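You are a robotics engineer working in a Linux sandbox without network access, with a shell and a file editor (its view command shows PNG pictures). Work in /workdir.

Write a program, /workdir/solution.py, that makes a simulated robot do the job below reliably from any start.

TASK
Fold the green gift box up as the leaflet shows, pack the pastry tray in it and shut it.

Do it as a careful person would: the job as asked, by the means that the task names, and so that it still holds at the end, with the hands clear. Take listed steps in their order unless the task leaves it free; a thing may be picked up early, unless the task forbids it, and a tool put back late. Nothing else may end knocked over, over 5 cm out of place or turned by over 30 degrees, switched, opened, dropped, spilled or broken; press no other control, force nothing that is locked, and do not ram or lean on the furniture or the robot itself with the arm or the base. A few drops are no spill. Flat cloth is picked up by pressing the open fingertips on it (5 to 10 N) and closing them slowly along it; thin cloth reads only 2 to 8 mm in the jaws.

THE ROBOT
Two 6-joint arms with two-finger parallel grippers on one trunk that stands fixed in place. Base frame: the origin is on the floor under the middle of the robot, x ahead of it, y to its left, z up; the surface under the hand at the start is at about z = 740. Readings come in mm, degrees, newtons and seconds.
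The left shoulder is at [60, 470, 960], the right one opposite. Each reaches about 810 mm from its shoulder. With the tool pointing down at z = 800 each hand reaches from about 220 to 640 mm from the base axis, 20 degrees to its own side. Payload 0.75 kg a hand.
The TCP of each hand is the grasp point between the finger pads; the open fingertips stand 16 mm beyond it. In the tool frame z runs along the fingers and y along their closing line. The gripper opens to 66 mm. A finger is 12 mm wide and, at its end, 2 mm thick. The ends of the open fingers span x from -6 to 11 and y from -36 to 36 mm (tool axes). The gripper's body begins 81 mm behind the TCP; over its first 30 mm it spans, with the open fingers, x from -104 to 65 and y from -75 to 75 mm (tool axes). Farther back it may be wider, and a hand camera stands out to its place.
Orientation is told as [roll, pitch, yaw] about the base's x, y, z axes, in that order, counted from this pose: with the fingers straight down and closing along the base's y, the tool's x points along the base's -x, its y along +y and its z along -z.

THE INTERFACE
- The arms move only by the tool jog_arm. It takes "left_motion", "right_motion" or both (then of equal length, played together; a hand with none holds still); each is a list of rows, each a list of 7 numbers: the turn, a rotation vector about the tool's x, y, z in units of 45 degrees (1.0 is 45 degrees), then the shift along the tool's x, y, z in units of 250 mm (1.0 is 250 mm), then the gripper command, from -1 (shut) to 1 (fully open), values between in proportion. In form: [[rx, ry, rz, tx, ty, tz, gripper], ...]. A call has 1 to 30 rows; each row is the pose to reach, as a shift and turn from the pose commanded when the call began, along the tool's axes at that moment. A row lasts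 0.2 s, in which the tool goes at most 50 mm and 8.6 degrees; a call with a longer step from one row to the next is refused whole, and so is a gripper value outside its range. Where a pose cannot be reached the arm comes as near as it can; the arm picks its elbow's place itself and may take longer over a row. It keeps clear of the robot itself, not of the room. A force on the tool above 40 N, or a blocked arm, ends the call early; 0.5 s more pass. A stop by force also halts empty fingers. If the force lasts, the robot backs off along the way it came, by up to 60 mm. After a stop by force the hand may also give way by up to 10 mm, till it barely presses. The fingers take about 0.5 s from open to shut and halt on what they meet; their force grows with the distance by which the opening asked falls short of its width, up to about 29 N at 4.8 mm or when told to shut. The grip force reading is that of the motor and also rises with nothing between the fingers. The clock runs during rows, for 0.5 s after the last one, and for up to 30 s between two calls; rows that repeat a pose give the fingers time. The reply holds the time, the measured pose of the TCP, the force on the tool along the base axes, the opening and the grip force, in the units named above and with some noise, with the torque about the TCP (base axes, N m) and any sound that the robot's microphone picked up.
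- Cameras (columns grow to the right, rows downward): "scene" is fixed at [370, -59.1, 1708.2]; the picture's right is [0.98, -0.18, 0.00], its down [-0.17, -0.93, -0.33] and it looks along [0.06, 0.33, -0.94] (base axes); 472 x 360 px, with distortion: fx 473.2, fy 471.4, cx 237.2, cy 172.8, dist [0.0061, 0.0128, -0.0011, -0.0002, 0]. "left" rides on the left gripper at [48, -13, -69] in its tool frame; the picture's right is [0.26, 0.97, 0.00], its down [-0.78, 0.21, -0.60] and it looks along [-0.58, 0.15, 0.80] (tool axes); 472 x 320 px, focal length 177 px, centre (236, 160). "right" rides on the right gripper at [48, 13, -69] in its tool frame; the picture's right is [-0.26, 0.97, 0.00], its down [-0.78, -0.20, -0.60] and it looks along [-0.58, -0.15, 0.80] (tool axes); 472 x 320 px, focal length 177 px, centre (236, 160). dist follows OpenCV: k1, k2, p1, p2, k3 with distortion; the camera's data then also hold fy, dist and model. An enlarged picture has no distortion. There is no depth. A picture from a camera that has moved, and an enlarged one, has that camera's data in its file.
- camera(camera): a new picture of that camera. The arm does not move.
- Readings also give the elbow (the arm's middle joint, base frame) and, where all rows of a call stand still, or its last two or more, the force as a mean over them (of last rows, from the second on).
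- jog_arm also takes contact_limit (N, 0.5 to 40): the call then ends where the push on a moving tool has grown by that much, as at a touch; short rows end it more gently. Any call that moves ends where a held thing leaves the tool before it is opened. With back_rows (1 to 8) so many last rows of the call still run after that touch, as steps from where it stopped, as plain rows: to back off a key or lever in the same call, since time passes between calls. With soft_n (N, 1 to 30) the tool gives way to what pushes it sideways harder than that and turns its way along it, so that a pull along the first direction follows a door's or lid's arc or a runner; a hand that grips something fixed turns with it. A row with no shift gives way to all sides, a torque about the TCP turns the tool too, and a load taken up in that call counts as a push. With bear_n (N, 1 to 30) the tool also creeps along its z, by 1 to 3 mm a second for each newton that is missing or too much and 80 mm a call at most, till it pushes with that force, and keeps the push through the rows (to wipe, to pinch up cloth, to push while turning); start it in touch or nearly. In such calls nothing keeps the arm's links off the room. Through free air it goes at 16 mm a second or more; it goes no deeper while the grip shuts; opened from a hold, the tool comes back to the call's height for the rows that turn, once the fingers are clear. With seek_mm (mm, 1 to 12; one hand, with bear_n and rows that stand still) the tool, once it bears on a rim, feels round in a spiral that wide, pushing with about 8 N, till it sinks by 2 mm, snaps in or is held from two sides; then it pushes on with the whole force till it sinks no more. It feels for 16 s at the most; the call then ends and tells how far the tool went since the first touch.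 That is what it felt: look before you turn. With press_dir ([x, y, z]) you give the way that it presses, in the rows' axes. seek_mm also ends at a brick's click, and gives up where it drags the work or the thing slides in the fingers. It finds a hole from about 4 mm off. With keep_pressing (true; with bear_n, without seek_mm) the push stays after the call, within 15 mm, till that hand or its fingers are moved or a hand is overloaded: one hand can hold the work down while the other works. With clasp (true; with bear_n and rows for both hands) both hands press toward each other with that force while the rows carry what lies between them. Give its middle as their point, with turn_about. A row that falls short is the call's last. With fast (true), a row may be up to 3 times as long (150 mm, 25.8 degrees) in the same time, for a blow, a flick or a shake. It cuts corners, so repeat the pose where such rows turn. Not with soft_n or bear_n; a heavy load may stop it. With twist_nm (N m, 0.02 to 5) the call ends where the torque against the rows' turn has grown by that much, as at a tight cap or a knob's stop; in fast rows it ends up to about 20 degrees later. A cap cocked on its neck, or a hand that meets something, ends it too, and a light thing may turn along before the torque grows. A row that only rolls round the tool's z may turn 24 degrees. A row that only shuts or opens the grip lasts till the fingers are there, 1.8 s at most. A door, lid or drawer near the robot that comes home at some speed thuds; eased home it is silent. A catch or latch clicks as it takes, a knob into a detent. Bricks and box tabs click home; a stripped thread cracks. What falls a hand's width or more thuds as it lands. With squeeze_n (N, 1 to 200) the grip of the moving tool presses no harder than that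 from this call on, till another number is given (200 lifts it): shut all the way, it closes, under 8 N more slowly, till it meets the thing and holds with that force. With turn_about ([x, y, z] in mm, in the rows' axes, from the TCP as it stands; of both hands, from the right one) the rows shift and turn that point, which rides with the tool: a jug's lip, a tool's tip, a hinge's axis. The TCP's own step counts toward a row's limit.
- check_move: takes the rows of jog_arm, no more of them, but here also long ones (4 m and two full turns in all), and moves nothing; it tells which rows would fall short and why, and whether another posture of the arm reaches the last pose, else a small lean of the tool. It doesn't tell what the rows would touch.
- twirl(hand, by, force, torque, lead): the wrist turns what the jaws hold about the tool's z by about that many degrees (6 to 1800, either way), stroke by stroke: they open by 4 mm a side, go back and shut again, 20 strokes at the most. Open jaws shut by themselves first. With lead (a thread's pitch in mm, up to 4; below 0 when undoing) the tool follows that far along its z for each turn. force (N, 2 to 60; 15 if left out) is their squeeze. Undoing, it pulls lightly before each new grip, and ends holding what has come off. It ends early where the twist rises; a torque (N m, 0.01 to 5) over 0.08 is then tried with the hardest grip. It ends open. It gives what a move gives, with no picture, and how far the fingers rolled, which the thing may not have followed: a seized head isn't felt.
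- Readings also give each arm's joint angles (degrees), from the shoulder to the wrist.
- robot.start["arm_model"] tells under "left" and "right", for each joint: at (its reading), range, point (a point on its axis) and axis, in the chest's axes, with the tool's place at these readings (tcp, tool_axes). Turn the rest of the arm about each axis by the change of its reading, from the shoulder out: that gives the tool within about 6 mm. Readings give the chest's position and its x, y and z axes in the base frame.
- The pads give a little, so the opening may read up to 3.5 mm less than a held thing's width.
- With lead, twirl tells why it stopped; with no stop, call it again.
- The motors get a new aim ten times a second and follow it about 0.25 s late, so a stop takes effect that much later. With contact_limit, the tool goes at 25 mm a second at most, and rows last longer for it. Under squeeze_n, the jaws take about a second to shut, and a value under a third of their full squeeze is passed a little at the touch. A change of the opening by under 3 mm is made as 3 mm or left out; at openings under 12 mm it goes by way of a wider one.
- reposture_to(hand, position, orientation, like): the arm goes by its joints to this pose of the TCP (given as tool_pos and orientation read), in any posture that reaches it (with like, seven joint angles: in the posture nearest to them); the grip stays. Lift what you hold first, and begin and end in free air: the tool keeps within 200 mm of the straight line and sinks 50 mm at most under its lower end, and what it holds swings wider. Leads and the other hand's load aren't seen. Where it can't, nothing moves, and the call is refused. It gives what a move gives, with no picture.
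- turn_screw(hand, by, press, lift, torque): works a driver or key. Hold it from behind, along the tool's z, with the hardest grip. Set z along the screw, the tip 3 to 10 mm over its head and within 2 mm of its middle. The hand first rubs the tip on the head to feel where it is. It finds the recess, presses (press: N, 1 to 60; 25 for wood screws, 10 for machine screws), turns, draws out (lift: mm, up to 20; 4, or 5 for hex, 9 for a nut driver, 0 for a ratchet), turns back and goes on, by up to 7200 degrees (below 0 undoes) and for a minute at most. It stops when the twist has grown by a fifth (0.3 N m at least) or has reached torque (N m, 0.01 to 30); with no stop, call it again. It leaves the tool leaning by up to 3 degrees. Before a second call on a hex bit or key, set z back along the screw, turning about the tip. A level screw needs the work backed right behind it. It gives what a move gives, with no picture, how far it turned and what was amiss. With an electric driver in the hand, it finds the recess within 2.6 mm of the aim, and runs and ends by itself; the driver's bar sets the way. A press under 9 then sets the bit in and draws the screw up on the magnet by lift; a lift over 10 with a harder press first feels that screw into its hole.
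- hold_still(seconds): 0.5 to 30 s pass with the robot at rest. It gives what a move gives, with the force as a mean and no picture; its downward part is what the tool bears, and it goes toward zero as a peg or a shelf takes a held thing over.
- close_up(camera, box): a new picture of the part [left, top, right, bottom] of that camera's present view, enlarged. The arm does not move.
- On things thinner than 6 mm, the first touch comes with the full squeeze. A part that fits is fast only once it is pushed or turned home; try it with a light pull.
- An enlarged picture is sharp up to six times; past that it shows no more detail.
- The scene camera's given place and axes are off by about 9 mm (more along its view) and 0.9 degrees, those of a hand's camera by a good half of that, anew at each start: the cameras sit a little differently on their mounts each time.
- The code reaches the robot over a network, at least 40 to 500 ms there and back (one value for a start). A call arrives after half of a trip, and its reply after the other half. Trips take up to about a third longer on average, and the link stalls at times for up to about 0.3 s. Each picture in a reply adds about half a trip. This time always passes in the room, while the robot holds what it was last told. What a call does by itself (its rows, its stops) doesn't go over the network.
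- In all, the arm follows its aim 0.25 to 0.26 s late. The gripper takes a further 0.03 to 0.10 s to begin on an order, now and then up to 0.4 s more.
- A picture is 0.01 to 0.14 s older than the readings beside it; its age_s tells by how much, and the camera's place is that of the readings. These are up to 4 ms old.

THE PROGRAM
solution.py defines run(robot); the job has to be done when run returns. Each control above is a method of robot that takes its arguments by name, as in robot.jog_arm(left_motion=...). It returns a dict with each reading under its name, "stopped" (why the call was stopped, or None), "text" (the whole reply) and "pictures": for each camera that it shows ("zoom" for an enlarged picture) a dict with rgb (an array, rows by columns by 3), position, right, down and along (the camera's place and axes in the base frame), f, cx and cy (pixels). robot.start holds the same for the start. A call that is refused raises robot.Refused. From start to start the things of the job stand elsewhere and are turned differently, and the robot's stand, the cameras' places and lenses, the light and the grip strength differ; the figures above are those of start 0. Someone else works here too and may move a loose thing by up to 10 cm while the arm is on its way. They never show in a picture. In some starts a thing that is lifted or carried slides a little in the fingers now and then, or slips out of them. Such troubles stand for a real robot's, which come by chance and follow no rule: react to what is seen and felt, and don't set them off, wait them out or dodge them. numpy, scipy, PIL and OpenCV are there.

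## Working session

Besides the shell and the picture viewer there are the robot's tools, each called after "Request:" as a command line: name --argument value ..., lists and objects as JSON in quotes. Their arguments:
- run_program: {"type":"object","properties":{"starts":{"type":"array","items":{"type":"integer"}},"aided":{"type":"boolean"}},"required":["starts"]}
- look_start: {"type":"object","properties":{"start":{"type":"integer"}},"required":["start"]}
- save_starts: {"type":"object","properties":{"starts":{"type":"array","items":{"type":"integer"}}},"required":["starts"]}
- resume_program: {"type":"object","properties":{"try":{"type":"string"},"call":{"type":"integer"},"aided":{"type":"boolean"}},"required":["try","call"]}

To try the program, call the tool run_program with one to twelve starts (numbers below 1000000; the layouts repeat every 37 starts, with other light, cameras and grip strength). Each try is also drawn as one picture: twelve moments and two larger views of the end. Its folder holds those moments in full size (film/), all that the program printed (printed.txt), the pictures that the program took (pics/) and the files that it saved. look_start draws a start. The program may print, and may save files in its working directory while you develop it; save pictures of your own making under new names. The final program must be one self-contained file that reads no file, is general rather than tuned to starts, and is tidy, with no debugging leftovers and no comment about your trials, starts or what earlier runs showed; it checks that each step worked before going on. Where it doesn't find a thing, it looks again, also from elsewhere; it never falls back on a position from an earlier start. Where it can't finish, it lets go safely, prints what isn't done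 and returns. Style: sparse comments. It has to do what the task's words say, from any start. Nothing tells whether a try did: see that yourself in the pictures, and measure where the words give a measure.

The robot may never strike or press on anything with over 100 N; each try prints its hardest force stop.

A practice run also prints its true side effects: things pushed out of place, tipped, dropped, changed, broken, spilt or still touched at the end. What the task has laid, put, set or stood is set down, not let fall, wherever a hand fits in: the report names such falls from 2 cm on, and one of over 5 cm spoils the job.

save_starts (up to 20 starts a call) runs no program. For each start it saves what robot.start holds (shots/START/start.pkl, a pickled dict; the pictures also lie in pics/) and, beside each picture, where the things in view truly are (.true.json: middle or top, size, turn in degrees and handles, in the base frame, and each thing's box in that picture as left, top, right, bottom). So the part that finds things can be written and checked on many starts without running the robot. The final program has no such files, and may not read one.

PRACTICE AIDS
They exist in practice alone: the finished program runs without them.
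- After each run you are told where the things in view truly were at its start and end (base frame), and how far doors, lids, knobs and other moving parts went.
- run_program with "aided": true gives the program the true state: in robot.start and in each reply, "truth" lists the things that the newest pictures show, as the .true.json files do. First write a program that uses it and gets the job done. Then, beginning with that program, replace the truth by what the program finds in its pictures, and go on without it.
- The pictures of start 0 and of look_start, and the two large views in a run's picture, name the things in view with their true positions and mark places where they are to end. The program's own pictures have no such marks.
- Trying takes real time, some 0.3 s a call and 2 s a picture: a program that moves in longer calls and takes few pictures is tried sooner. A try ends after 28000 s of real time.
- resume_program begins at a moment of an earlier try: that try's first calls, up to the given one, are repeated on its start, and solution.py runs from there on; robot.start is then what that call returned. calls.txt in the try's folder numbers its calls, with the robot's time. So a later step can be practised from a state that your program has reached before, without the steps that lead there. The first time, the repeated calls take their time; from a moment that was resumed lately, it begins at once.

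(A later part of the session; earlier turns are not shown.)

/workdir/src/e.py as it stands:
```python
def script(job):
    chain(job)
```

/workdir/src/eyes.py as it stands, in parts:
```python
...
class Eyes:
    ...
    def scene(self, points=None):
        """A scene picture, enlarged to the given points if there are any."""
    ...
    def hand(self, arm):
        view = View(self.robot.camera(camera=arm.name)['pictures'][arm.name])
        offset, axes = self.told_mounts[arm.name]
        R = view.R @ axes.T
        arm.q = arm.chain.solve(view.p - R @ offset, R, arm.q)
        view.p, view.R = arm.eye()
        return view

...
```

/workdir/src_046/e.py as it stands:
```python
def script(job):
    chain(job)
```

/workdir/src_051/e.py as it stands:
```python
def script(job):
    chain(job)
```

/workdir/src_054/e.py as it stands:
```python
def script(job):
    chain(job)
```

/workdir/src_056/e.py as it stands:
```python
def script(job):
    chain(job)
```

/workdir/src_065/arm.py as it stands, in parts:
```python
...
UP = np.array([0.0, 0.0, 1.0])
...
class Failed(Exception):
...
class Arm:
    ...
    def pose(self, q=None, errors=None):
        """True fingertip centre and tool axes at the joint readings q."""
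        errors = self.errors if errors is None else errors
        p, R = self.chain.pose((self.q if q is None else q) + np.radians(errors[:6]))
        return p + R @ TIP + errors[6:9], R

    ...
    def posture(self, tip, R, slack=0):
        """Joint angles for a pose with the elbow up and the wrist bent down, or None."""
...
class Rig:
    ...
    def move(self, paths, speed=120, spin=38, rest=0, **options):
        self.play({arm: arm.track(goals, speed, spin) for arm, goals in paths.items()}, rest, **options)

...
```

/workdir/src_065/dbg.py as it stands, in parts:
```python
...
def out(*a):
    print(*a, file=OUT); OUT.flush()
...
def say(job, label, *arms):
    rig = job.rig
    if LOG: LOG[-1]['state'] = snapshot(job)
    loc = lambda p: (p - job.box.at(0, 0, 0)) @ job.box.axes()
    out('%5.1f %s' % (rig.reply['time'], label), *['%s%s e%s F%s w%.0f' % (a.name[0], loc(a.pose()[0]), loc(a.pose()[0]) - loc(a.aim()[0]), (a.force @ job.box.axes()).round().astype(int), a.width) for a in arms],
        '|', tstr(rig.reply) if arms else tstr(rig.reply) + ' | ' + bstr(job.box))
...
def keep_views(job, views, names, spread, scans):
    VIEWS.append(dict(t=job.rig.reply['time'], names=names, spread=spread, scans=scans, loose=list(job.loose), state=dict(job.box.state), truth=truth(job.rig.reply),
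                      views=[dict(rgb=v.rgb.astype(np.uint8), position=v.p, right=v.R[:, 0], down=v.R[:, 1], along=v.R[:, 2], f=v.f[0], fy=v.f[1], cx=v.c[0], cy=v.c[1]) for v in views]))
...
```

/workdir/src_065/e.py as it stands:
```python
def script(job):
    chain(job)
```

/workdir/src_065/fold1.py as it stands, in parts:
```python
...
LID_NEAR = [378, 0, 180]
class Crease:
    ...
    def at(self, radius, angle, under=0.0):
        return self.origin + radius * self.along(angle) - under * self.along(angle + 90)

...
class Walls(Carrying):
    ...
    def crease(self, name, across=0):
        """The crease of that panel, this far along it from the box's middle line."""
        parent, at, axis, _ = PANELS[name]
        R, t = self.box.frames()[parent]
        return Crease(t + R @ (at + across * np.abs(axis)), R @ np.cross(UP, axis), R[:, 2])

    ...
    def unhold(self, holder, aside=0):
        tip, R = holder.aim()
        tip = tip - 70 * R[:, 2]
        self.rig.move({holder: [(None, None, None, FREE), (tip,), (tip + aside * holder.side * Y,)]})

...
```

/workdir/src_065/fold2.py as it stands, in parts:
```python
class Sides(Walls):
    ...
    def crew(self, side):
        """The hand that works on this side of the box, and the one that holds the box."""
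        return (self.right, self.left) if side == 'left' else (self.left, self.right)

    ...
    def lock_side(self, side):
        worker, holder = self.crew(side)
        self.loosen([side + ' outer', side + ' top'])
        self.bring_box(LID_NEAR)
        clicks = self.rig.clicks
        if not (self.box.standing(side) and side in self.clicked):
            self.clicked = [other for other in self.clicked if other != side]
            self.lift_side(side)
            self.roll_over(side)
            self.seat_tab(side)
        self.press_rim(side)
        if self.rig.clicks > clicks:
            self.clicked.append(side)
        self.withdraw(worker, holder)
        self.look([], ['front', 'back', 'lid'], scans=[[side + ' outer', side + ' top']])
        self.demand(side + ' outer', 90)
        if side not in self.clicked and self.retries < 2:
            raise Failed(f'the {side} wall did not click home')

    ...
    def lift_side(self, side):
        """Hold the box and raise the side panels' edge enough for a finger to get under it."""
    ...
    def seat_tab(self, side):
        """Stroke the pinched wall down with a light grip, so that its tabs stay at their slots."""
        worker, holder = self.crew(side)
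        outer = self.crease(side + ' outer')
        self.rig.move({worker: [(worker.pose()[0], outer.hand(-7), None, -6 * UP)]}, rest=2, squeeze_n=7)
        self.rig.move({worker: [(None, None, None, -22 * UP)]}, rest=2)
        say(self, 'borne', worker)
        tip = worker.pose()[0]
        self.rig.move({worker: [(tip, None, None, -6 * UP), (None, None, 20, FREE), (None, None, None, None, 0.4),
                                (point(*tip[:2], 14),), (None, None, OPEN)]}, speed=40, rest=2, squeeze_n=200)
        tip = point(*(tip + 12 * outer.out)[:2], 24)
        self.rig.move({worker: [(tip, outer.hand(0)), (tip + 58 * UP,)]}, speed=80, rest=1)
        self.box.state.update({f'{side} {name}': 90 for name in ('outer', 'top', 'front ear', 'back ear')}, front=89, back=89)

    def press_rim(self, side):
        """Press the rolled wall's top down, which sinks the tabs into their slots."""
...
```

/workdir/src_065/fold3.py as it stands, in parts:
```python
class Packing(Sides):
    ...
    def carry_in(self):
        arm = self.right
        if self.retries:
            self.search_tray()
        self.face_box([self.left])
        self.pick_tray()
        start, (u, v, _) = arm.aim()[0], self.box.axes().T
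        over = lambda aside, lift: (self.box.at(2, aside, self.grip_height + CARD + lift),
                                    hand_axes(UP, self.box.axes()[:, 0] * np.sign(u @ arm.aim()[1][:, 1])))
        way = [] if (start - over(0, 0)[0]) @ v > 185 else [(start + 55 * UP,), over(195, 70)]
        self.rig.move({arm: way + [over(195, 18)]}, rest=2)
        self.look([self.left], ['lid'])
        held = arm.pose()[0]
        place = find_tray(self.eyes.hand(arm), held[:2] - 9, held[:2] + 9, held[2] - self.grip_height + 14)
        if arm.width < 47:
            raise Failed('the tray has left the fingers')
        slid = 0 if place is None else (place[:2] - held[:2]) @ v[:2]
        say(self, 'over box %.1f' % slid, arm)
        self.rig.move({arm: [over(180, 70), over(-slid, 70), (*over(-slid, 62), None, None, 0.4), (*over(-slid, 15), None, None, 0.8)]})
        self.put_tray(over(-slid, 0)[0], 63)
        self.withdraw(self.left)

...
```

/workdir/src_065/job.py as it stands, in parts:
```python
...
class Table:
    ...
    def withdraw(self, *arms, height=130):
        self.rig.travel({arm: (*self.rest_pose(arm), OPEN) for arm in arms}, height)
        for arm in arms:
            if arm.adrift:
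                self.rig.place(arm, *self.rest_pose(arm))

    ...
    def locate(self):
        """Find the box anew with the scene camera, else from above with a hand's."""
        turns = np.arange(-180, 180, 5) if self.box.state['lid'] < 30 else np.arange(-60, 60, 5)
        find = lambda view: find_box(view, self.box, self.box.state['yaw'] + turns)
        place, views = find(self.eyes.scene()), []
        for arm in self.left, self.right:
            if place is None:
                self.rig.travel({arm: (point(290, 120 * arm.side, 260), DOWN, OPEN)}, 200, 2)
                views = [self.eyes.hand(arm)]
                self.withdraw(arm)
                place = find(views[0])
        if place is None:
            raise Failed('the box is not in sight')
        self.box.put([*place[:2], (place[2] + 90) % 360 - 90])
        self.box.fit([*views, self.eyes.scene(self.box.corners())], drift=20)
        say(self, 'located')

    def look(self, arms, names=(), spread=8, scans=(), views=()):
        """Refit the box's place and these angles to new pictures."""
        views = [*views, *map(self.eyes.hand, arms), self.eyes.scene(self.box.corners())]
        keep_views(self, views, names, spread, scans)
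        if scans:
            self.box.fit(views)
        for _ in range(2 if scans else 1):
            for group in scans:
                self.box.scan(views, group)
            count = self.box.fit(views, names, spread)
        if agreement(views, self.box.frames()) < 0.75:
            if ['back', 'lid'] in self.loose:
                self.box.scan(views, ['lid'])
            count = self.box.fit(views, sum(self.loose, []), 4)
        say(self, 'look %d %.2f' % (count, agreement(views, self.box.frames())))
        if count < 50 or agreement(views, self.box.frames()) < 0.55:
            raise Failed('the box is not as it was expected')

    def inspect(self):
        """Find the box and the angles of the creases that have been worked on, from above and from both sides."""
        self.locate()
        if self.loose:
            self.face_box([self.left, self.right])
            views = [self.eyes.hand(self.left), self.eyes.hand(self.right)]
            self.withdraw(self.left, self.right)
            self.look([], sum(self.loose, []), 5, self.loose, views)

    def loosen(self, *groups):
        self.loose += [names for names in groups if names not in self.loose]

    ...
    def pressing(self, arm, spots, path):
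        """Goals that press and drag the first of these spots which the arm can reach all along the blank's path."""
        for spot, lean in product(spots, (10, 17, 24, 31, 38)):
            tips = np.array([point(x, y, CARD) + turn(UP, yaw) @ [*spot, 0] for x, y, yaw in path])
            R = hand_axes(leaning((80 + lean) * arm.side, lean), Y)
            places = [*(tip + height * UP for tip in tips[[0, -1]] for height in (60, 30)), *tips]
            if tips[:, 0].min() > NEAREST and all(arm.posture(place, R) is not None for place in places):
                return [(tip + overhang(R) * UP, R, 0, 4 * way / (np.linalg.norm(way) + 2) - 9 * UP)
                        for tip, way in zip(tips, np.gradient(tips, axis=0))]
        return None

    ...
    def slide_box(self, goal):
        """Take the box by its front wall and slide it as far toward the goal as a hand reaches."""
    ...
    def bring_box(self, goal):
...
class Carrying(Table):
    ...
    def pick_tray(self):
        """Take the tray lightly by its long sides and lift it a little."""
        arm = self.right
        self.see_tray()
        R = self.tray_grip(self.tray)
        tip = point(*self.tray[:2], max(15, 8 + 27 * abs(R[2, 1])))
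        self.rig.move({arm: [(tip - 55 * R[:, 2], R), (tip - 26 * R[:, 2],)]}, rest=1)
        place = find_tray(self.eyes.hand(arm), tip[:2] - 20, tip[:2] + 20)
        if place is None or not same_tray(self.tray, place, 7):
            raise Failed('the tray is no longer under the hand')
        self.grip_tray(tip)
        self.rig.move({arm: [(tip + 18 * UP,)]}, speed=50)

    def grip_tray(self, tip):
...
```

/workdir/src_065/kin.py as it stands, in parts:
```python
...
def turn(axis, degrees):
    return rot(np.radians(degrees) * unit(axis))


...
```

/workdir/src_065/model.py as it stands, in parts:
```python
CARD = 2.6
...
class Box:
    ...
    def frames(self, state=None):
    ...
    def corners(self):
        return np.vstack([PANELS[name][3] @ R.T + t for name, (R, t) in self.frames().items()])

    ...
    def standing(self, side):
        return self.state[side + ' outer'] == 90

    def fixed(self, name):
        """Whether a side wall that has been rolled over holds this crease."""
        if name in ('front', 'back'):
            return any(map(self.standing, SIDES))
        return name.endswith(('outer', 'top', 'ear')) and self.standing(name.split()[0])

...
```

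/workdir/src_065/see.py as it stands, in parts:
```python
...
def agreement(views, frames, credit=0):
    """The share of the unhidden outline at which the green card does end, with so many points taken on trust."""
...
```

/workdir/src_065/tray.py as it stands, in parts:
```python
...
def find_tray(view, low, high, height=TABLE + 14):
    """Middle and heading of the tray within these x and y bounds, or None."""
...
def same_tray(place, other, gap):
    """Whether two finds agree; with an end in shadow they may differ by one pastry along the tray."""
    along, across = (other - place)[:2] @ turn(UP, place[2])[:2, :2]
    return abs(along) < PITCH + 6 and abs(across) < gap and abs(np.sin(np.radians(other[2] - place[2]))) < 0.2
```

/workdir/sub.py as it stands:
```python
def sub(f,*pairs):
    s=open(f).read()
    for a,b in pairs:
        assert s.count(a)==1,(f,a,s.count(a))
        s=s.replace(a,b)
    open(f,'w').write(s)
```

```bash
cd /workdir && for n in 066_start3028 066_start3024 066_start2086; do ./lg $n 2>/dev/null | awk '/^## 14/,0' | cut -c1-210; done; grep -h "tuck in" runs/05[56]*/log.txt runs/06*/log.txt | sed -E 's/\|.*lid=/lid=/' | cut -c1-130; cat d10.py
```

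```text
## 14 shut the lid t=860
863 look 322 0.97 | 381,-4 y180 lid=-33 tuck=64 Lw=93 Rw=93 | est 382,-1 y180 lid=-31 tuck=65 Lw=92 Rw=92
869 holding l[0 -84 57] e[0 1 -0] F[1 -1 16] w0 | 381,-4 y180 lid=-33 tuck=64 Lw=93 Rw=93
876 half shut r[-24 -2 117] e[-10 -2 19] F[4 4 14] w52 | 386,2 y179 Lt=92 Li=87 lid=35 tuck=93 Lw=93 Rw=93
878 tuck in r[-37 -2 96] e[-9 -2 18] F[4 6 12] w52 | 386,2 y179 Lt=92 Li=87 lid=51 tuck=94 Lw=93 Rw=93
880 half shut r[-21 -2 116] e[-8 -2 18] F[4 7 13] w50 | 386,2 y179 Lt=92 Li=87 lid=36 tuck=100 Lw=93 Rw=93
882 tuck in r[-34 -2 96] e[-8 -2 18] F[4 5 12] w50 | 386,2 y179 Lt=92 Li=87 lid=51 tuck=100 Lw=93 Rw=93
884 half shut r[-17 -2 114] e[-7 -2 17] F[6 8 13] w48 | 386,2 y179 Lt=92 Li=87 lid=35 tuck=108 Lw=93 Rw=93
886 tuck in r[-30 -1 95] e[-6 -1 17] F[7 7 12] w48 | 386,2 y179 Lt=92 Li=87 lid=50 tuck=108 Lw=93 Rw=93
 ** FAILED the tuck does not go inside the front wall
904 located | 386,2 y179 Lt=92 Li=87 lid=11 tuck=64 Lw=93 Rw=93 | est 401,1 y178 lid=-31 tuck=65 Lw=92 Rw=92
915 look 675 0.88 | 386,2 y179 Lt=92 Li=87 lid=11 tuck=64 Lw=93 Rw=93 | est 390,4 y178 lid=15 tuck=71 Lw=92 Rw=92
924 look 311 0.93 | 386,2 y179 Lt=92 Li=87 B=91 lid=11 tuck=64 Lw=93 Rw=93 | est 390,4 y179 lid=15 tuck=71 Lw=92 Rw=92
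931 holding l[0 -84 57] e[0 1 -0] F[-2 1 16] w0 | 386,1 y179 Lt=92 B=91 lid=11 tuck=64 Rw=93
937 half shut r[-21 2 100] e[-7 2 2] F[6 6 4] w36 | 386,1 y179 Lt=92 lid=56 tuck=104 Rw=93
939 tuck in r[-30 2 78] e[-3 2 0] F[9 9 4] w33 | 386,1 y179 Lt=92 lid=71 tuck=105 Rw=93
947 pressed r[-49 -3 57] e[4 -3 -4] F[4 1 6] w51 l[0 -84 57] e[0 1 -0] F[0 1 15] w0 | 386,1 y179 Lt=92 B=91 lid=91 tuck=88 Rw=93
956 located | 386,2 y179 Lt=92 Rw=93 | est 390,2 y178 lid=88 tuck=90 Lw=92 Rw=92
967 look 986 0.96 | 386,2 y179 Lt=92 Li=87 Lw=93 Rw=93 | est 390,5 y178 lid=88 tuck=90 Lw=92 Rw=93
DONE
## 14 shut the lid t=546
549 look 421 0.97 | 393,1 y179 lid=-33 tuck=64 Lw=92 Rw=92 | est 392,-0 y179 lid=-32 tuck=65 Lw=92 Rw=92
553 holding l[-1 -85 58] e[-1 0 -0] F[-4 1 17] w0 | 393,1 y179 lid=-33 tuck=64 Lw=92 Rw=92
560 half shut r[-21 2 101] e[-6 2 4 ] F[3 6 4] w36 | 398,7 y178 lid=51 tuck=118 Lw=92 Rw=92
561 tuck in r[-30 2 80] e[-2 2 2] F[7 7 4] w33 | 397,7 y178 lid=65 tuck=120 Lw=92 Rw=92
569 pressed r[-48 -3 57] e[5 -3 -4] F[1 0 5] w51 l[-7 -90 58] e[-7 -4 0] F[-2 -2 15] w0 | 397,7 y178 B=91 lid=92 tuck=88 Lw=92 Rw=92
577 located | 396,6 y179 Lw=92 Rw=92 | est 396,5 y178 lid=88 tuck=90 Lw=92 Rw=92
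585 look 1008 0.98 | 396,6 y179 Lw=92 Rw=92 | est 396,4 y178 lid=89 tuck=90 Lw=92 Rw=92
DONE
## 14 shut the lid t=540
543 look 407 0.97 | 400,0 y181 lid=-33 tuck=64 Lw=91 Rw=92 | est 396,-4 y180 lid=-31 tuck=65 Lw=92 Rw=92
547 holding l[-0 -84 58] e[-0 1 0] F[-2 0 17] w0 | 400,0 y181 lid=-33 tuck=64 Lw=91 Rw=92
553 half shut r[-22 2 102] e[-8 2 5] F[4 5 4] w36 | 404,6 y179 lid=52 tuck=113 Lw=91 Rw=92
555 tuck in r[-32 3 80] e[-5 3 2] F[8 7 3] w33 | 404,6 y178 lid=69 tuck=115 Lw=91 Rw=92
562 pressed r[-50 -2 57] e[4 -2 -4] F[2 0 5] w49 l[-8 -90 58] e[-8 -4 0] F[-2 -1 15] w0 | 404,6 y178 B=91 lid=91 tuck=88 Lw=91 Rw=92
570 located | 403,6 y179 Lw=91 Rw=92 | est 400,2 y178 lid=88 tuck=90 Lw=92 Rw=92
578 look 888 0.99 | Lw=91 Rw=92 | est 400,2 y177 lid=87 tuck=90 Lw=92 Rw=92
DONE
652.0 tuck in r[-32.6   1.7  77.2] e[-2.7  1.7  0.8] F[8 7 4] w37 lid=70 tuck=106 Lw=93 Rw=92
594.1 tuck in r[-30.8   0.7  79.5] e[-2.1  0.7  1.7] F[7 6 4] w35 lid=69 tuck=110 Lw=93 Rw=94
595.6 tuck in r[-29.7   0.9  80.2] e[-2.3  0.9  1.2] F[8 7 4] w37 lid=69 tuck=108 Lw=90 Rw=94
562.8 tuck in r[-36.    1.6  74. ] e[-2.7  1.6  1.5] F[12 11  4] w35 lid=69 tuck=116 Lw=92 Rw=92
696.4 tuck in r[-29.5   0.3  82.2] e[-1.9  0.3  3.4] F[8 6 4] w36 lid=66 tuck=110 Lw=90 Rw=93
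735.7 tuck in r[-31.6   2.6  79.8] e[-3.5  2.6  1.5] F[7 8 4] w34 lid=68 tuck=107 Lw=93 Rw=90
579.6 tuck in r[-30.9   1.7  80.1] e[-2.4  1.7  2.2] F[8 8 4] w35 lid=67 tuck=107 Lw=94 Rw=91
625.0 tuck in r[-30.9   1.1  80.7] e[-2.4  1.1  2.7] F[7 7 4] w36 lid=68 tuck=109 Lw=93 Rw=93
647.9 tuck in r[-31.3   1.5  81.2] e[-2.8  1.5  3.3] F[8 6 4] w35 lid=69 tuck=107 Lw=92 Rw=92
559.5 tuck in r[-32.2   2.6  80.8] e[-3.7  2.6  2.9] F[7 7 5] w36 lid=67 tuck=112 Lw=92 Rw=95
619.6 tuck in r[-30.8   0.4  80.6] e[-2.3  0.4  2.6] F[9 7 4] w36 lid=68 tuck=111 Lw=92 Rw=92
545.9 tuck in r[-30.7   2.   81.3] e[-2.2  2.   3.4] F[9 9 4] w36 lid=63 tuck=118 Lw=92 Rw=91
836.2 tuck in r[-32.    1.7  78.9] e[-3.5  1.7  1. ] F[7 8 4] w36 lid=68 tuck=115 Lw=92 Rw=92
649.5 tuck in r[-32.2   2.2  79.8] e[-3.7  2.2  1.8] F[6 8 4] w36 lid=68 tuck=105 Lw=96 Rw=95
757.1 tuck in r[-20.5  -4.2  79. ] e[ 8.  -4.2  1. ] F[11  8  5] w36 lid=84 tuck=95 Lw=142 Rw=95
720.9 tuck in r[-29.9   1.2  80. ] e[-1.4  1.2  2.1] F[8 7 3] w36 lid=68 tuck=110 Lw=93 Rw=94
556.6 tuck in r[-31.6   2.3  86.8] e[-3.1  2.3  8.9] F[12 12 10] w36 lid=61 tuck=102 Lw=91 Rw=93
659.6 tuck in r[-32.1   3.6  78.2] e[-4.8  3.6  0.4] F[10  9  5] w33 lid=70 tuck=108 Lw=91 Rw=93
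676.7 tuck in r[-29.5   2.   81.7] e[-2.1  2.   3.9] F[8 6 3] w33 lid=67 tuck=112 Lw=96 Rw=93
613.3 tuck in r[-30.9   0.7  82. ] e[-3.6  0.7  4.2] F[7 6 4] w34 lid=69 tuck=110 Lw=94 Rw=95
555.2 tuck in r[-32.3   3.1  80.5] e[-5.   3.1  2.7] F[8 7 3] w33 lid=69 tuck=115 Lw=91 Rw=92
599.7 tuck in r[-31.9   2.7  77.8] e[-4.6  2.7 -0. ] F[8 9 3] w34 lid=69 tuck=119 Lw=93 Rw=92
611.4 tuck in r[-30.5   3.   80.9] e[-3.1  3.   3.1] F[10  9  6] w34 lid=66 tuck=116 Lw=93 Rw=92
633.3 tuck in r[-31.8   2.2  80.3] e[-4.5  2.2  2.5] F[7 8 4] w33 lid=68 tuck=111 Lw=92 Rw=91
561.9 tuck in r[-30.3   2.5  80.3] e[-2.9  2.5  2.5] F[7 7 4] w33 lid=65 tuck=120 Lw=92 Rw=92
863.4 tuck in r[-31.6   2.1  79.6] e[-4.2  2.1  1.8] F[7 7 4] w34 lid=70 tuck=110 Lw=95 Rw=92
878.3 tuck in r[-37.2  -2.1  96.7] e[-9.8 -2.1 18.9] F[ 4  6 12] w52 lid=51 tuck=94 Lw=93 Rw=93
882.3 tuck in r[-34.1  -2.   96.1] e[-8.6 -2.  18.3] F[ 4  5 12] w50 lid=51 tuck=100 Lw=93 Rw=93
886.3 tuck in r[-30.2  -1.9  95.2] e[-6.6 -1.9 17.1] F[ 7  7 12] w48 lid=50 tuck=108 Lw=93 Rw=93
939.0 tuck in r[-30.6   2.5  78.7] e[-3.3  2.5  0.9] F[9 9 4] w33 lid=71 tuck=105 Rw=93
585.1 tuck in r[-32.1   4.6  80.2] e[-4.8  4.6  2.4] F[8 9 5] w33 lid=66 tuck=116 Lw=92 Rw=91
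from dry import *
import dry, json, time
rng=np.random.default_rng(int(sys.argv[1]))
G['say']=lambda *a:None
old=Table.slide
def slide(self,goal,spots):
    start=self.box.place(); t=time.time()
    ok=old(self,goal,spots)
    if ok:
        corners=(self.box.corners()-self.box.at(0,0,0))@self.box.axes()
        g=np.array(goal,float); g[0]=min(g[0],self.far-(corners@turn(UP,g[2])[0]).max())
        k=rng.uniform(.75,1); self.box.put(start+k*(g-start)+rng.normal(0,[7,7,2])); self.log.append('%d:%s'%(len(spots),self.box.place().round().astype(int).tolist()))
    return ok
Table.slide=slide
for i in range(37):
    T={t['name']:t for c in ['scene','left','right'] for t in json.load(open(f'shots/{i}/pics/000_{c}.true.json'))['things']}
    b=T['green gift box']; job=new(*b['centre'][:2],b['yaw']+90); job.log=[]
    xs=job.box.corners()[:,0]; job.middle=np.clip((xs.min()+xs.max())/2-30,345,372); job.far=max(xs.max()-4,job.middle+208)
    if len(sys.argv)>2: job.box.put(job.box.place()+[rng.uniform(-30,40),rng.uniform(-90,90),rng.uniform(-20,20)])
    for a in job.left,job.right: a.errors=rng.normal(0,1,15)*Eyes.ARM_SPREAD*.7
    p0=job.box.place().round(); SEG.clear(); t=time.time()
    try: job.bring_box([job.middle,0,90]); r='ok'
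    except Failed as e: r='FAILED '+str(e)
    S=SEG or [(0,99,0,99,(99,''),99)]
    bad=r!='ok' or len(job.log)>4 or min(x[1] for x in S)<10 or min(x[4] for x in S)[0]<10
    if bad or i%9==0: print(i,p0,r,len(job.log),'q4 %.0f hands %.0f'%(min(x[1] for x in S),min(x[4] for x in S)[0]),'%.0fs'%(time.time()-t),job.log if bad else '',flush=True)
```

```bash
cd /workdir && cp -r src src_066 && python3 - <<'E'
from sub import sub
sub('src/job.py',
("turns = np.arange(-180, 180, 5) if self.box.state['lid'] < 30 else np.arange(-60, 60, 5)","turns = np.arange(-60, 60, 5) if self.loose else np.arange(-180, 180, 5)"),
('''    def look(self, arms, names=(), spread=8, scans=(), views=()):
        """Refit the box's place and these angles to new pictures."""
        views = [*views, *map(self.eyes.hand, arms), self.eyes.scene(self.box.corners())]
        keep_views(self, views, names, spread, scans)
        if scans:
''','''    def refit(self, views, names, spread, scans):
        """Fit the box's place and these angles to the views, and tell how well they then agree."""
        if scans:
'''),
('''        say(self, 'look %d %.2f' % (count, agreement(views, self.box.frames())))
        if count < 50 or agreement(views, self.box.frames()) < 0.55:
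            raise Failed('the box is not as it was expected')
''','''        return agreement(views, self.box.frames()) * (count >= 50)

    def look(self, arms, names=(), spread=8, scans=(), views=(), guesses=()):
        """Refit the box to new pictures, from its present state or from another guess."""
        views = [*views, *map(self.eyes.hand, arms), self.eyes.scene(self.box.corners())]
        keep_views(self, views, names, spread, scans)
        best, state = 0.55, None
        for guess in (before := self.box.state), *guesses:
            if best < 0.85:
                self.box.state = dict(guess)
                if (share := self.refit(views, names, spread, scans)) > best:
                    best, state = share, self.box.state
        self.box.state = state or before
        say(self, 'look %.2f %.2f' % (best, share))
        if state is None:
            raise Failed('the box is not as it was expected')
'''),
('''        self.locate()
        if self.loose:
''','''        unmoved = dict(self.box.state)
        self.locate()
        if self.loose:
'''),
("self.look([], sum(self.loose, []), 5, self.loose, views)","self.look([], sum(self.loose, []), 5, self.loose, views, [unmoved])"),
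("all(arm.posture(place, R) is not None for place in places)","all(arm.posture(place, R, -1) is not None for place in places)"),
('''        place = find_tray(self.eyes.hand(arm), tip[:2] - 20, tip[:2] + 20)
        if place is None or not same_tray(self.tray, place, 7):
            raise Failed('the tray is no longer under the hand')
        self.grip_tray(tip)
''','''        place = find_tray(self.eyes.hand(arm), tip[:2] - 110, tip[:2] + 110)
        if place is None or not same_tray(self.tray, place, 7):
            raise Failed('the tray is no longer under the hand')
        along = turn(UP, self.tray[2]) @ X
        tip += along * ((place - self.tray)[:2] @ along[:2])
        self.grip_tray(tip)
'''))
sub('src/fold3.py',
('''        held = arm.pose()[0]
        place = find_tray(self.eyes.hand(arm), held[:2] - 9, held[:2] + 9, held[2] - self.grip_height + 14)
''','''        held, reach = arm.pose()[0], 40 if self.retries < 2 else 9
        place = find_tray(self.eyes.hand(arm), held[:2] - reach, held[:2] + reach, held[2] - self.grip_height + 14)
'''),
('''        say(self, 'over box %.1f' % slid, arm)
''','''        say(self, 'over box %.1f' % slid, arm)
        if self.retries < 2 and (place is None or abs(slid) > 15):
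            raise Failed('the tray does not sit well in the fingers')
'''))
sub('src/fold2.py',
('''        self.rig.move({worker: [(worker.pose()[0], outer.hand(-7), None, -6 * UP)]}, rest=2, squeeze_n=7)
        self.rig.move({worker: [(None, None, None, -22 * UP)]}, rest=2)
''','''        firm = min(self.retries, 2) * (worker.width < 13)
        self.rig.move({worker: [(worker.pose()[0], outer.hand(-7), None, -6 * UP)]}, rest=2, squeeze_n=7 + 2 * firm)
        self.rig.move({worker: [(None, None, None, -(22 + 3 * firm) * UP)]}, rest=2)
'''))
E
(python3 d10.py 1 > o1.txt &  python3 d10.py 2 x > o2.txt; wait); cat o1.txt o2.txt | cut -c1-250; python3 res.py 066_start3026 450.1
```

```text
0 [371. 242. -26.] ok 2 q4 34 hands -13 1s ['1:[360, 51, -22]', '2:[376, -3, 87]']
4 [357. 260.  -3.] ok 3 q4 21 hands 1 2s ['1:[354, 2, -3]', '2:[376, 7, 64]', '2:[362, 9, 87]']
7 [364. 275. -28.] ok 3 q4 20 hands -12 2s ['1:[367, 39, -25]', '2:[365, 7, 65]', '2:[372, -12, 96]']
9 [243. 219.  -4.] ok 3 q4 21 hands 81 1s 
18 [312. 271.  -3.] ok 3 q4 24 hands 79 2s 
27 [401. 152.   5.] ok 2 q4 26 hands 28 1s 
34 [396. 278. -19.] ok 2 q4 32 hands -8 1s ['1:[368, 24, -20]', '2:[367, 4, 89]']
36 [260.  96.  -1.] ok 3 q4 22 hands 80 1s 
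0 [359. 206. -13.] ok 3 q4 24 hands -4 1s ['1:[362, 10, -14]', '2:[363, -2, 83]', '2:[366, -8, 91]']
7 [398. 350. -29.] ok 2 q4 29 hands -16 1s ['1:[360, 29, -29]', '2:[364, 3, 88]']
9 [279. 285. -14.] ok 4 q4 22 hands 75 2s 
16 [332. 206. -47.] ok 3 q4 22 hands 8 2s ['1:[343, 38, -49]', '2:[326, 7, 16]', '2:[335, 1, 87]']
18 [343. 205. -16.] ok 3 q4 25 hands 84 2s 
27 [422. 148.  20.] ok 3 q4 25 hands 84 2s 
34 [377. 325. -30.] ok 3 q4 23 hands -13 2s ['1:[371, 17, -30]', '2:[375, -3, 63]', '2:[383, -11, 85]']
36 [264.  35.   7.] ok 2 q4 22 hands 80 1s 
runs/066_start3026 450.1 ['243 450.1 s jog_arm\n']
```

```bash
cd /workdir && sed -n 60,100p dry.py; sed -i 's/arm.posture(place, R, -1)/arm.posture(place, R)/' src/job.py; (python3 d10.py 1 > o1.txt &  python3 d10.py 2 x > o2.txt; wait); cat o1.txt o2.txt | cut -c1-250
```

```text
    s='%5.1f %s'%(job.rig.clock,label)
    for n in 'lr':
        S=[x for x in SEG if x[0]==n]
        if S: s+=' | %s q4 %.0f reach %.0f lim %.0f(j%d) low %.0f'%(n,min(x[1] for x in S),max(x[2] for x in S),*min((x[3],x[6]) for x in S),min(x[5] for x in S))
    if SEG: s+=' | hands %.0f %s'%min(x[4] for x in SEG)
    SEG.clear(); print(s)
def click(self): self._c=getattr(self,'_c',0)+1; return self._c
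Rig.clicks=property(click,lambda s,v:None)
Rig.play=play; Rig.place=place; Rig.take=lambda self,r:{'text':''}; Rig.clock=0
G['say']=say; G['out']=print; G['TRACE']=lambda r:None
Table.inspect=lambda *a:None; Table.look=lambda *a,**k:None; Table.locate=lambda *a:None; Packing.tray_is_in=lambda *a:True
def new(x,y,yaw,**state):
    job=Packing(Fake()); job.rig.reply={'text':'click'}
    for a in (job.left,job.right): job.rig.place(a,*job.rest_pose(a))
    job.box=Box(x,y,yaw); job.box.state.update({k.replace('_',' '):v for k,v in state.items()})
    job.middle=x; job.far=x+208
    return job
0 [371. 242. -26.] ok 2 q4 18 hands 29 1s 
9 [243. 219.  -4.] ok 3 q4 21 hands 81 1s 
18 [312. 271.  -3.] ok 3 q4 16 hands 103 1s 
27 [401. 152.   5.] ok 2 q4 18 hands 110 1s 
36 [260.  96.  -1.] ok 3 q4 22 hands 80 1s 
0 [359. 206. -13.] ok 3 q4 17 hands 34 2s 
9 [279. 285. -14.] ok 4 q4 22 hands 75 2s 
18 [343. 205. -16.] ok 3 q4 19 hands 92 2s 
27 [422. 148.  20.] ok 3 q4 19 hands 103 2s 
36 [264.  35.   7.] ok 2 q4 22 hands 80 1s 
```

```bash
cd /workdir && cp src/e.py src/e_chain.py; cat > src/e2.py <<'E'
def script(job):
    job.retries = 1
    job.seat_tab('left'); job.press_rim('left'); job.withdraw(job.right, job.left)
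    job.look([], ['front', 'back', 'lid'], scans=[['left outer', 'left top']])
E
./mk.sh state e2
```

```text
(no output)
```

Request:
resume_program --try "066_start3026" --call 243 --aided true

```text
start 3026: the program ran to its end; ended at 463 s after 8 calls; force stops 0; side effects: none; picture: runs/067_start3026/film.png
truly, at the start (base frame, mm): green gift box middle [393.0, 230.0, 741.0], turned -90.0 degrees; pastry tray middle [456.0, -162.0, 754.0], turned -38.0 degrees; green gift box inside top [397.0, 230.0, 743.0], turned -90.0 degrees; green gift box left front ear middle [315.0, 337.0, 741.0], turned to -0.0 degrees (shut 90.0, open 0.0); green gift box left outer wall middle [393.0, 346.0, 741.0], turned to -0.0 degrees (shut 90.0, open 0.0); green gift box front wall middle [314.0, 230.0, 741.0], turned to 0.0 degrees (shut 90.0, open 0.0); green gift box left wall top middle [393.0, 377.0, 741.0], turned to -0.0 degrees (shut 90.0, open 0.0); green gift box left inner wall middle [393.0, 407.0, 741.0], turned to -0.0 degrees (shut 90.0, open 0.0); green gift box left back ear middle [471.0, 337.0, 741.0], turned to 0.0 degrees (shut 90.0, open 0.0); green gift box back wall middle [472.0, 230.0, 741.0], turned to -0.0 degrees (shut 90.0, open 0.0); green gift box right front ear middle [315.0, 123.0, 741.0], turned to -0.0 degrees (shut 90.0, open 0.0); green gift box right outer wall middle [393.0, 114.0, 741.0], turned to -0.0 degrees (shut 90.0, open 0.0); green gift box left lid wing middle [550.0, 326.0, 741.0], turned to 0.0 degrees (shut 90.0, open 0.0); green gift box lid middle [549.0, 230.0, 741.0], turned to -0.0 degrees (shut 90.0, open 0.0); green gift box right back ear middle [470.0, 122.0, 741.0], turned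 to 0.0 degrees (shut 90.0, open 0.0); green gift box right wall top middle [393.0, 83.0, 741.0], turned to -0.0 degrees (shut 90.0, open 0.0)
truly, at the end (base frame, mm): green gift box middle [386.0, 12.0, 741.0], turned 89.0 degrees; pastry tray middle [479.0, -336.0, 754.0], turned 89.0 degrees; green gift box inside top [382.0, 12.0, 743.0], turned 89.0 degrees; green gift box left inner wall middle [385.0, -87.0, 803.0], turned to 67.6 degrees (shut 90.0, open 0.0); green gift box left wall top middle [385.0, -111.0, 788.0], turned to 34.6 degrees (shut 90.0, open 0.0); green gift box right front ear middle [420.0, 103.0, 770.0], turned to 73.8 degrees (shut 90.0, open 0.0); green gift box right back ear middle [355.0, 99.0, 770.0], turned to 84.4 degrees (shut 90.0, open 0.0); green gift box left outer wall middle [385.0, -94.0, 763.0], turned to 52.0 degrees (shut 90.0, open 0.0); green gift box left front ear middle [417.0, -75.0, 770.0], turned to 87.2 degrees (shut 90.0, open 0.0); green gift box left back ear middle [353.0, -75.0, 770.0], turned to 85.6 degrees (shut 90.0, open 0.0); green gift box right outer wall middle [388.0, 128.0, 742.0], turned to 0.3 degrees (shut 90.0, open 0.0); green gift box left lid wing middle [287.0, -84.0, 825.0], turned to 0.3 degrees (shut 90.0, open 0.0); green gift box right wall top middle [388.0, 159.0, 742.0], turned to -0.1 degrees (shut 90.0, open 0.0); green gift box front wall middle [441.0, 11.0, 769.0], turned to 83.9 degrees (shut 90.0, open 0.0); green gift box right lid wing middle [289.0, 110.0, 825.0], turned to 0.4 degrees (shut 90.0, open 0.0); green gift box back wall middle [332.0, 12.0, 769.0], turned to 83.8 degrees (shut 90.0, open 0.0)
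truly, parts that move: green gift box left front ear turns from 90 (shut) to 0 (open) degrees: -0 at the start, -54.1 to 154.7 on the way, 87.2 at the end; green gift box left outer wall turns from 90 (shut) to 0 (open) degrees: -0 at the start, -0.1 to 90.4 on the way, 52 at the end; green gift box front wall turns from 90 (shut) to 0 (open) degrees: 0 at the start, 0 to 153.6 on the way, 83.9 at the end; green gift box left wall top turns from 90 (shut) to 0 (open) degrees: -0 at the start, -0.3 to 61.9 on the way, 34.6 at the end; green gift box left inner wall turns from 90 (shut) to 0 (open) degrees: -0 at the start, -0.3 to 119.2 on the way, 67.6 at the end; green gift box left back ear turns from 90 (shut) to 0 (open) degrees: 0 at the start, -72.1 to 151.1 on the way, 85.6 at the end; green gift box back wall turns from 90 (shut) to 0 (open) degrees: -0 at the start, -0 to 160.7 on the way, 83.8 at the end; green gift box right front ear turns from 90 (shut) to 0 (open) degrees: -0 at the start, -54.1 to 152.8 on the way, 73.8 at the end
```

```bash
cd /workdir && cat $(ls -d runs/* | tail -1)/log.txt | cut -c1-260
```

```text
454.1 borne r[-1.2 84.8  3.9] e[-1.2  1.  -6.4] F[ 0  3 19] w10 | box 386,8,741 y179 t0 tray 479,-336,754 y89 t0 Lt=62 Ro=1 Li=118 Lo=90 RFe=74 RBe=84 LFe=90 LBe=90 F=84 B=84
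461.3 look 0.88 0.88 | box 386,12,741 y179 t0 tray 479,-336,754 y89 t0 Lt=35 Li=68 Lo=52 RFe=74 RBe=84 LFe=87 LBe=86 F=84 B=84 | est 383.4,14.6 y180.1 F=84 B=84 lid=-49 tuck=4 LFe=90 LBe=90 Lo=50 Li=70 RFe=84 RBe=85
Traceback (most recent call last):
  File "solution.py", line 1746, in run
    script(job)
    ~~~~~~^^^^^
  File "solution.py", line 1760, in script
    job.seat_tab('left'); job.press_rim('left'); job.withdraw(job.right, job.left)
                          ~~~~~~~~~~~~~^^^^^^^^
  File "solution.py", line 1454, in press_rim
    self.demand(side + ' outer', 90)
    ~~~~~~~~~~~^^^^^^^^^^^^^^^^^^^^^
  File "solution.py", line 1168, in demand
    raise Failed(f'the {name} panel stands at only {self.box.state[name]:.0f} degrees')
<run_path>.Failed: the left outer panel stands at only 50 degrees
```

```bash
cd /workdir && cp src_066/fold2.py src/fold2.py && python3 - <<'E'
from sub import sub
sub('src/fold2.py',
('''        self.loosen([side + ' outer', side + ' top'])
        self.bring_box(LID_NEAR)
''','''        self.loosen([side + ' outer', side + ' top'])
        if self.retries and self.box.state[side + ' outer'] > 30 and not self.box.fixed('front'):
            self.slide_box(LID_NEAR)  # the grip also sets the front wall upright, which lowers its ear
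        self.bring_box(LID_NEAR)
'''))
E
python3 res.py 066_start3026 418.5; cat > src/e2.py <<'E'
def script(job):
    job.retries = 1
    job.lock_side('left')
E
./mk.sh state e2
```

```text
runs/066_start3026 418.2 ['229 418.2 s jog_arm\n']
```

```bash
cd /workdir && python3 - <<'E'
from sub import sub
sub('src/fold2.py',
('''which lowers its ear
''','''which lowers its ear
            self.locate()
'''))
E
./mk.sh state e2; grep -E '^(229|230|231) ' runs/066_start3026/calls.txt
```

```text
229 418.2 s jog_arm
230 418.5 s close_up
231 429.8 s jog_arm
```

Request:
resume_program --try "066_start3026" --call 229 --aided true

```text
start 3026: the program ran to its end; ended at 476 s after 31 calls; force stops 0; side effects: none; picture: runs/068_start3026/film.png
truly, at the start (base frame, mm): green gift box middle [393.0, 230.0, 741.0], turned -90.0 degrees; pastry tray middle [456.0, -162.0, 754.0], turned -38.0 degrees; green gift box inside top [397.0, 230.0, 743.0], turned -90.0 degrees; green gift box left front ear middle [315.0, 337.0, 741.0], turned to -0.0 degrees (shut 90.0, open 0.0); green gift box left outer wall middle [393.0, 346.0, 741.0], turned to -0.0 degrees (shut 90.0, open 0.0); green gift box front wall middle [314.0, 230.0, 741.0], turned to 0.0 degrees (shut 90.0, open 0.0); green gift box left wall top middle [393.0, 377.0, 741.0], turned to -0.0 degrees (shut 90.0, open 0.0); green gift box left inner wall middle [393.0, 407.0, 741.0], turned to -0.0 degrees (shut 90.0, open 0.0); green gift box left back ear middle [471.0, 337.0, 741.0], turned to 0.0 degrees (shut 90.0, open 0.0); green gift box back wall middle [472.0, 230.0, 741.0], turned to -0.0 degrees (shut 90.0, open 0.0); green gift box right front ear middle [315.0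, 123.0, 741.0], turned to -0.0 degrees (shut 90.0, open 0.0); green gift box right outer wall middle [393.0, 114.0, 741.0], turned to -0.0 degrees (shut 90.0, open 0.0); green gift box left lid wing middle [550.0, 326.0, 741.0], turned to 0.0 degrees (shut 90.0, open 0.0); green gift box lid middle [549.0, 230.0, 741.0], turned to -0.0 degrees (shut 90.0, open 0.0); green gift box right back ear middle [470.0, 122.0, 741.0], turned to 0.0 degrees (shut 90.0, open 0.0); green gift box right wall top middle [393.0, 83.0, 741.0], turned to -0.0 degrees (shut 90.0, open 0.0)
truly, at the end (base frame, mm): green gift box middle [386.0, 5.0, 741.0], turned 90.0 degrees; pastry tray middle [479.0, -336.0, 754.0], turned 89.0 degrees; green gift box inside top [382.0, 5.0, 743.0], turned 90.0 degrees; green gift box left inner wall middle [386.0, -94.0, 803.0], turned to 67.6 degrees (shut 90.0, open 0.0); green gift box left wall top middle [386.0, -118.0, 788.0], turned to 35.1 degrees (shut 90.0, open 0.0); green gift box right front ear middle [417.0, 96.0, 768.0], turned to 74.1 degrees (shut 90.0, open 0.0); green gift box right back ear middle [354.0, 92.0, 770.0], turned to 84.5 degrees (shut 90.0, open 0.0); green gift box left outer wall middle [386.0, -101.0, 763.0], turned to 52.0 degrees (shut 90.0, open 0.0); green gift box left front ear middle [415.0, -81.0, 768.0], turned to 87.3 degrees (shut 90.0, open 0.0); green gift box left back ear middle [354.0, -82.0, 770.0], turned to 85.6 degrees (shut 90.0, open 0.0); green gift box right outer wall middle [387.0, 121.0, 742.0], turned to 0.4 degrees (shut 90.0, open 0.0); green gift box left lid wing middle [287.0, -92.0, 825.0], turned to 0.3 degrees (shut 90.0, open 0.0); green gift box right wall top middle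 [387.0, 152.0, 742.0], turned to -0.1 degrees (shut 90.0, open 0.0); green gift box front wall middle [438.0, 5.0, 769.0], turned to 89.1 degrees (shut 90.0, open 0.0); green gift box right lid wing middle [288.0, 102.0, 825.0], turned to 0.4 degrees (shut 90.0, open 0.0); green gift box back wall middle [332.0, 5.0, 769.0], turned to 83.3 degrees (shut 90.0, open 0.0)
truly, parts that move: green gift box left front ear turns from 90 (shut) to 0 (open) degrees: -0 at the start, -54.1 to 154.7 on the way, 87.3 at the end; green gift box left outer wall turns from 90 (shut) to 0 (open) degrees: -0 at the start, -0.1 to 90.5 on the way, 52 at the end; green gift box front wall turns from 90 (shut) to 0 (open) degrees: 0 at the start, 0 to 153.6 on the way, 89.1 at the end; green gift box left wall top turns from 90 (shut) to 0 (open) degrees: -0 at the start, -0.3 to 63.2 on the way, 35.1 at the end; green gift box left inner wall turns from 90 (shut) to 0 (open) degrees: -0 at the start, -0.3 to 119.2 on the way, 67.6 at the end; green gift box left back ear turns from 90 (shut) to 0 (open) degrees: 0 at the start, -72.1 to 151.1 on the way, 85.6 at the end; green gift box back wall turns from 90 (shut) to 0 (open) degrees: -0 at the start, -0 to 160.7 on the way, 83.3 at the end; green gift box right front ear turns from 90 (shut) to 0 (open) degrees: -0 at the start, -54.1 to 152.8 on the way, 74.1 at the end
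```

```bash
cd /workdir && cat $(ls -d runs/* | tail -1)/log.txt | sed -E 's/tray [0-9,-]+ y[0-9-]+ t[0-9]//; s/R[FB]e=[0-9]+ //g' | cut -c1-200
```

```text
422.4 look 0.96 0.96 | box 385,6,741 y179 t0  Lt=33 Li=67 Lo=52 LFe=87 LBe=86 F=84 B=84 lid=-48 | est 382.4,9.3 y179.9 F=85 B=84 lid=-47 tuck=4 LFe=90 LBe=90 Lo=49 Li=51 RBe=85
428.5 turned r[-51.2  52.1  38.3] e[ 1.  -2.1  2.3] F[-12 -14  -1] w2 | box 384,-1,742 y179 t0  Lt=33 Li=67 Lo=52 LFe=87 LBe=86 F=89 B=84 lid=-48
434.1 located | box 384,-1,741 y179 t0  Lt=33 Li=67 Lo=52 LFe=87 LBe=86 | est 381.1,1.8 y179.9 F=85 B=84 lid=-47 tuck=4 LFe=90 LBe=90 Lo=49 Li=51 RBe=85
438.4 look 0.82 0.82 | box 384,-1,741 y179 t0  Lt=33 Li=67 Lo=52 LFe=87 LBe=86 F=89 B=83 lid=-48 | est 381.2,1.8 y179.9 F=85 B=84 lid=-47 tuck=4 LFe=90 LBe=90 Lo=49 Li=51 RBe=85
443.5 holding l[-11.4 -26.9   4.2] e[0.6 1.1 0.9] F[ 0  0 14] w0 | box 384,-1,741 y179 t0  Lt=33 Li=67 Lo=52 LFe=87 LBe=86 F=89 B=83 lid=-48
445.6 look 0.92 0.92 | box 384,-1,741 y179 t0  Lt=33 Li=67 Lo=52 LFe=87 LBe=86 F=89 B=83 lid=-48 | est 381.5,2.0 y180.0 F=90 B=83 lid=-47 tuck=4 LFe=90 LBe=90 Lo=49 Li=51 RBe=85
453.7 rolled r[ 1.4 74.4 12.3] e[ 1.4  1.8 -2. ] F[6 6 3] w33 | box 384,0,741 y179 t0  Lt=47 Li=106 Lo=88 LFe=89 LBe=89 F=89 B=83 lid=-48
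458.5 pinched r[ 1.1 83.8  9.8] e[ 1.1 -1.  -2.5] F[7 7 3] w9 | box 385,1,742 y179 t0  Lt=62 Li=118 Lo=90 LFe=90 LBe=90 F=89 B=84
462.9 borne r[-0.2 84.2  3.9] e[-1.2  0.4 -5.9] F[ 5  6 16] w10 | box 385,1,741 y179 t0  Lt=62 Li=117 Lo=90 LFe=90 LBe=90 F=89 B=84
474.9 look 0.92 0.92 | box 386,5,741 y180 t0  Lt=35 Li=68 Lo=52 LFe=87 LBe=86 F=89 B=83 | est 383.6,7.5 y180.4 F=89 B=83 lid=-48 tuck=4 LFe=90 LBe=90 Lo=50 Li=50 RBe=85
Traceback (most recent call last):
  File "solution.py", line 1748, in run
    script(job)
    ~~~~~~^^^^^
  File "solution.py", line 1762, in script
    job.lock_side('left')
    ~~~~~~~~~~~~~^^^^^^^^
  File "solution.py", line 1374, in lock_side
    self.press_rim(side)
    ~~~~~~~~~~~~~~^^^^^^
  File "solution.py", line 1456, in press_rim
    self.demand(side + ' outer', 90)
    ~~~~~~~~~~~^^^^^^^^^^^^^^^^^^^^^
  File "solution.py", line 1168, in demand
    raise Failed(f'the {name} panel stands at only {self.box.state[name]:.0f} degrees')
<run_path>.Failed: the left outer panel stands at only 50 degrees
```

```bash
cd /workdir && cp src_066/fold2.py src/fold2.py && cat > src/e2.py <<'E'
def attempt(self, side, label, radii=(37, 42, 47), lean=-4, inward=0, high=11, down=6, ridge=None):
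    worker, holder = self.crew(side)
    out('--', label)
    self.lift_side(side)
    outer = self.crease(side + ' outer')
    def goal(wall, fold, radius, lean=None, width=None):
        inner = outer.at(55.1, wall) + 6.8 * outer.along(wall + fold / 2) + radius * outer.along(wall + fold)
        inner -= CARD / 2 * outer.along(wall + fold + 90)
        if lean is None:
            gap = outer.at(55.1 - radius, wall, CARD / 2) - inner
            lean, width = -np.degrees(np.arctan2(gap @ UP, gap @ outer.out)), np.linalg.norm(gap)
        tip = inner + (width / 2 + 2 * (fold < 80)) * outer.along(-lean)
        return tip, outer.hand(lean), width, -np.interp(fold, [90, 130], [0, 4]) * UP
    self.rig.move({worker: [(outer.at(124, 0) + UP,), (outer.at(107, 0) + UP / 2,)]}, speed=40)
    stages = [(0, 18, 45, 50, 0), (12, 25, 38, 50, 0), (30, 35, 33, 52, 25), (50, 50, 34, 55, 48), (65, 70, 35, 55, 58), (80, 90, 35, 52, 58)]
    self.rig.move({worker: [goal(*stage) for stage in stages]}, speed=50)
    if ridge:
        for r, lean1, width, push in ridge:
            tip, R, w, _ = goal(90, 120, r, lean1, width)
            self.rig.move({worker: [(tip, R, w, -push * UP)]}, speed=30, rest=3)
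            say(self, 'ridge %d' % r, worker)
    self.rig.move({worker: [goal(90, f, r) for f, r in zip((110, 130, 148), radii)]}, speed=50)
    say(self, 'rolled', worker)
    self.unhold(holder, 30)
    self.rig.move({worker: [goal(90, 160, radii[-1]), (outer.at(high, 90, -3.4 - inward), outer.hand(lean), 0, -down * UP)]}, speed=30, rest=4)
    say(self, 'pinched', worker)
    self.seat_tab(side)
    self.withdraw(worker, holder)
    self.look([], ['front', 'back', 'lid'], scans=[[side + ' outer', side + ' top']])
    self.inspect()
    return self.box.standing(side)
def script(job):
    job.retries = 1
    for label, kw in [('inward', dict(inward=3)), ('high', dict(radii=(30, 28, 26), high=28, down=14)), ('lean', dict(lean=-12)),
                      ('ridge', dict(ridge=[(20, 45, 45, 0), (8, 45, 34, 2), (3, 45, 28, 8)]))]:
        job.bring_box(LID_NEAR)
        if attempt(job, 'left', label, **kw): break
E
./mk.sh state e2
```

```text
(no output)
```

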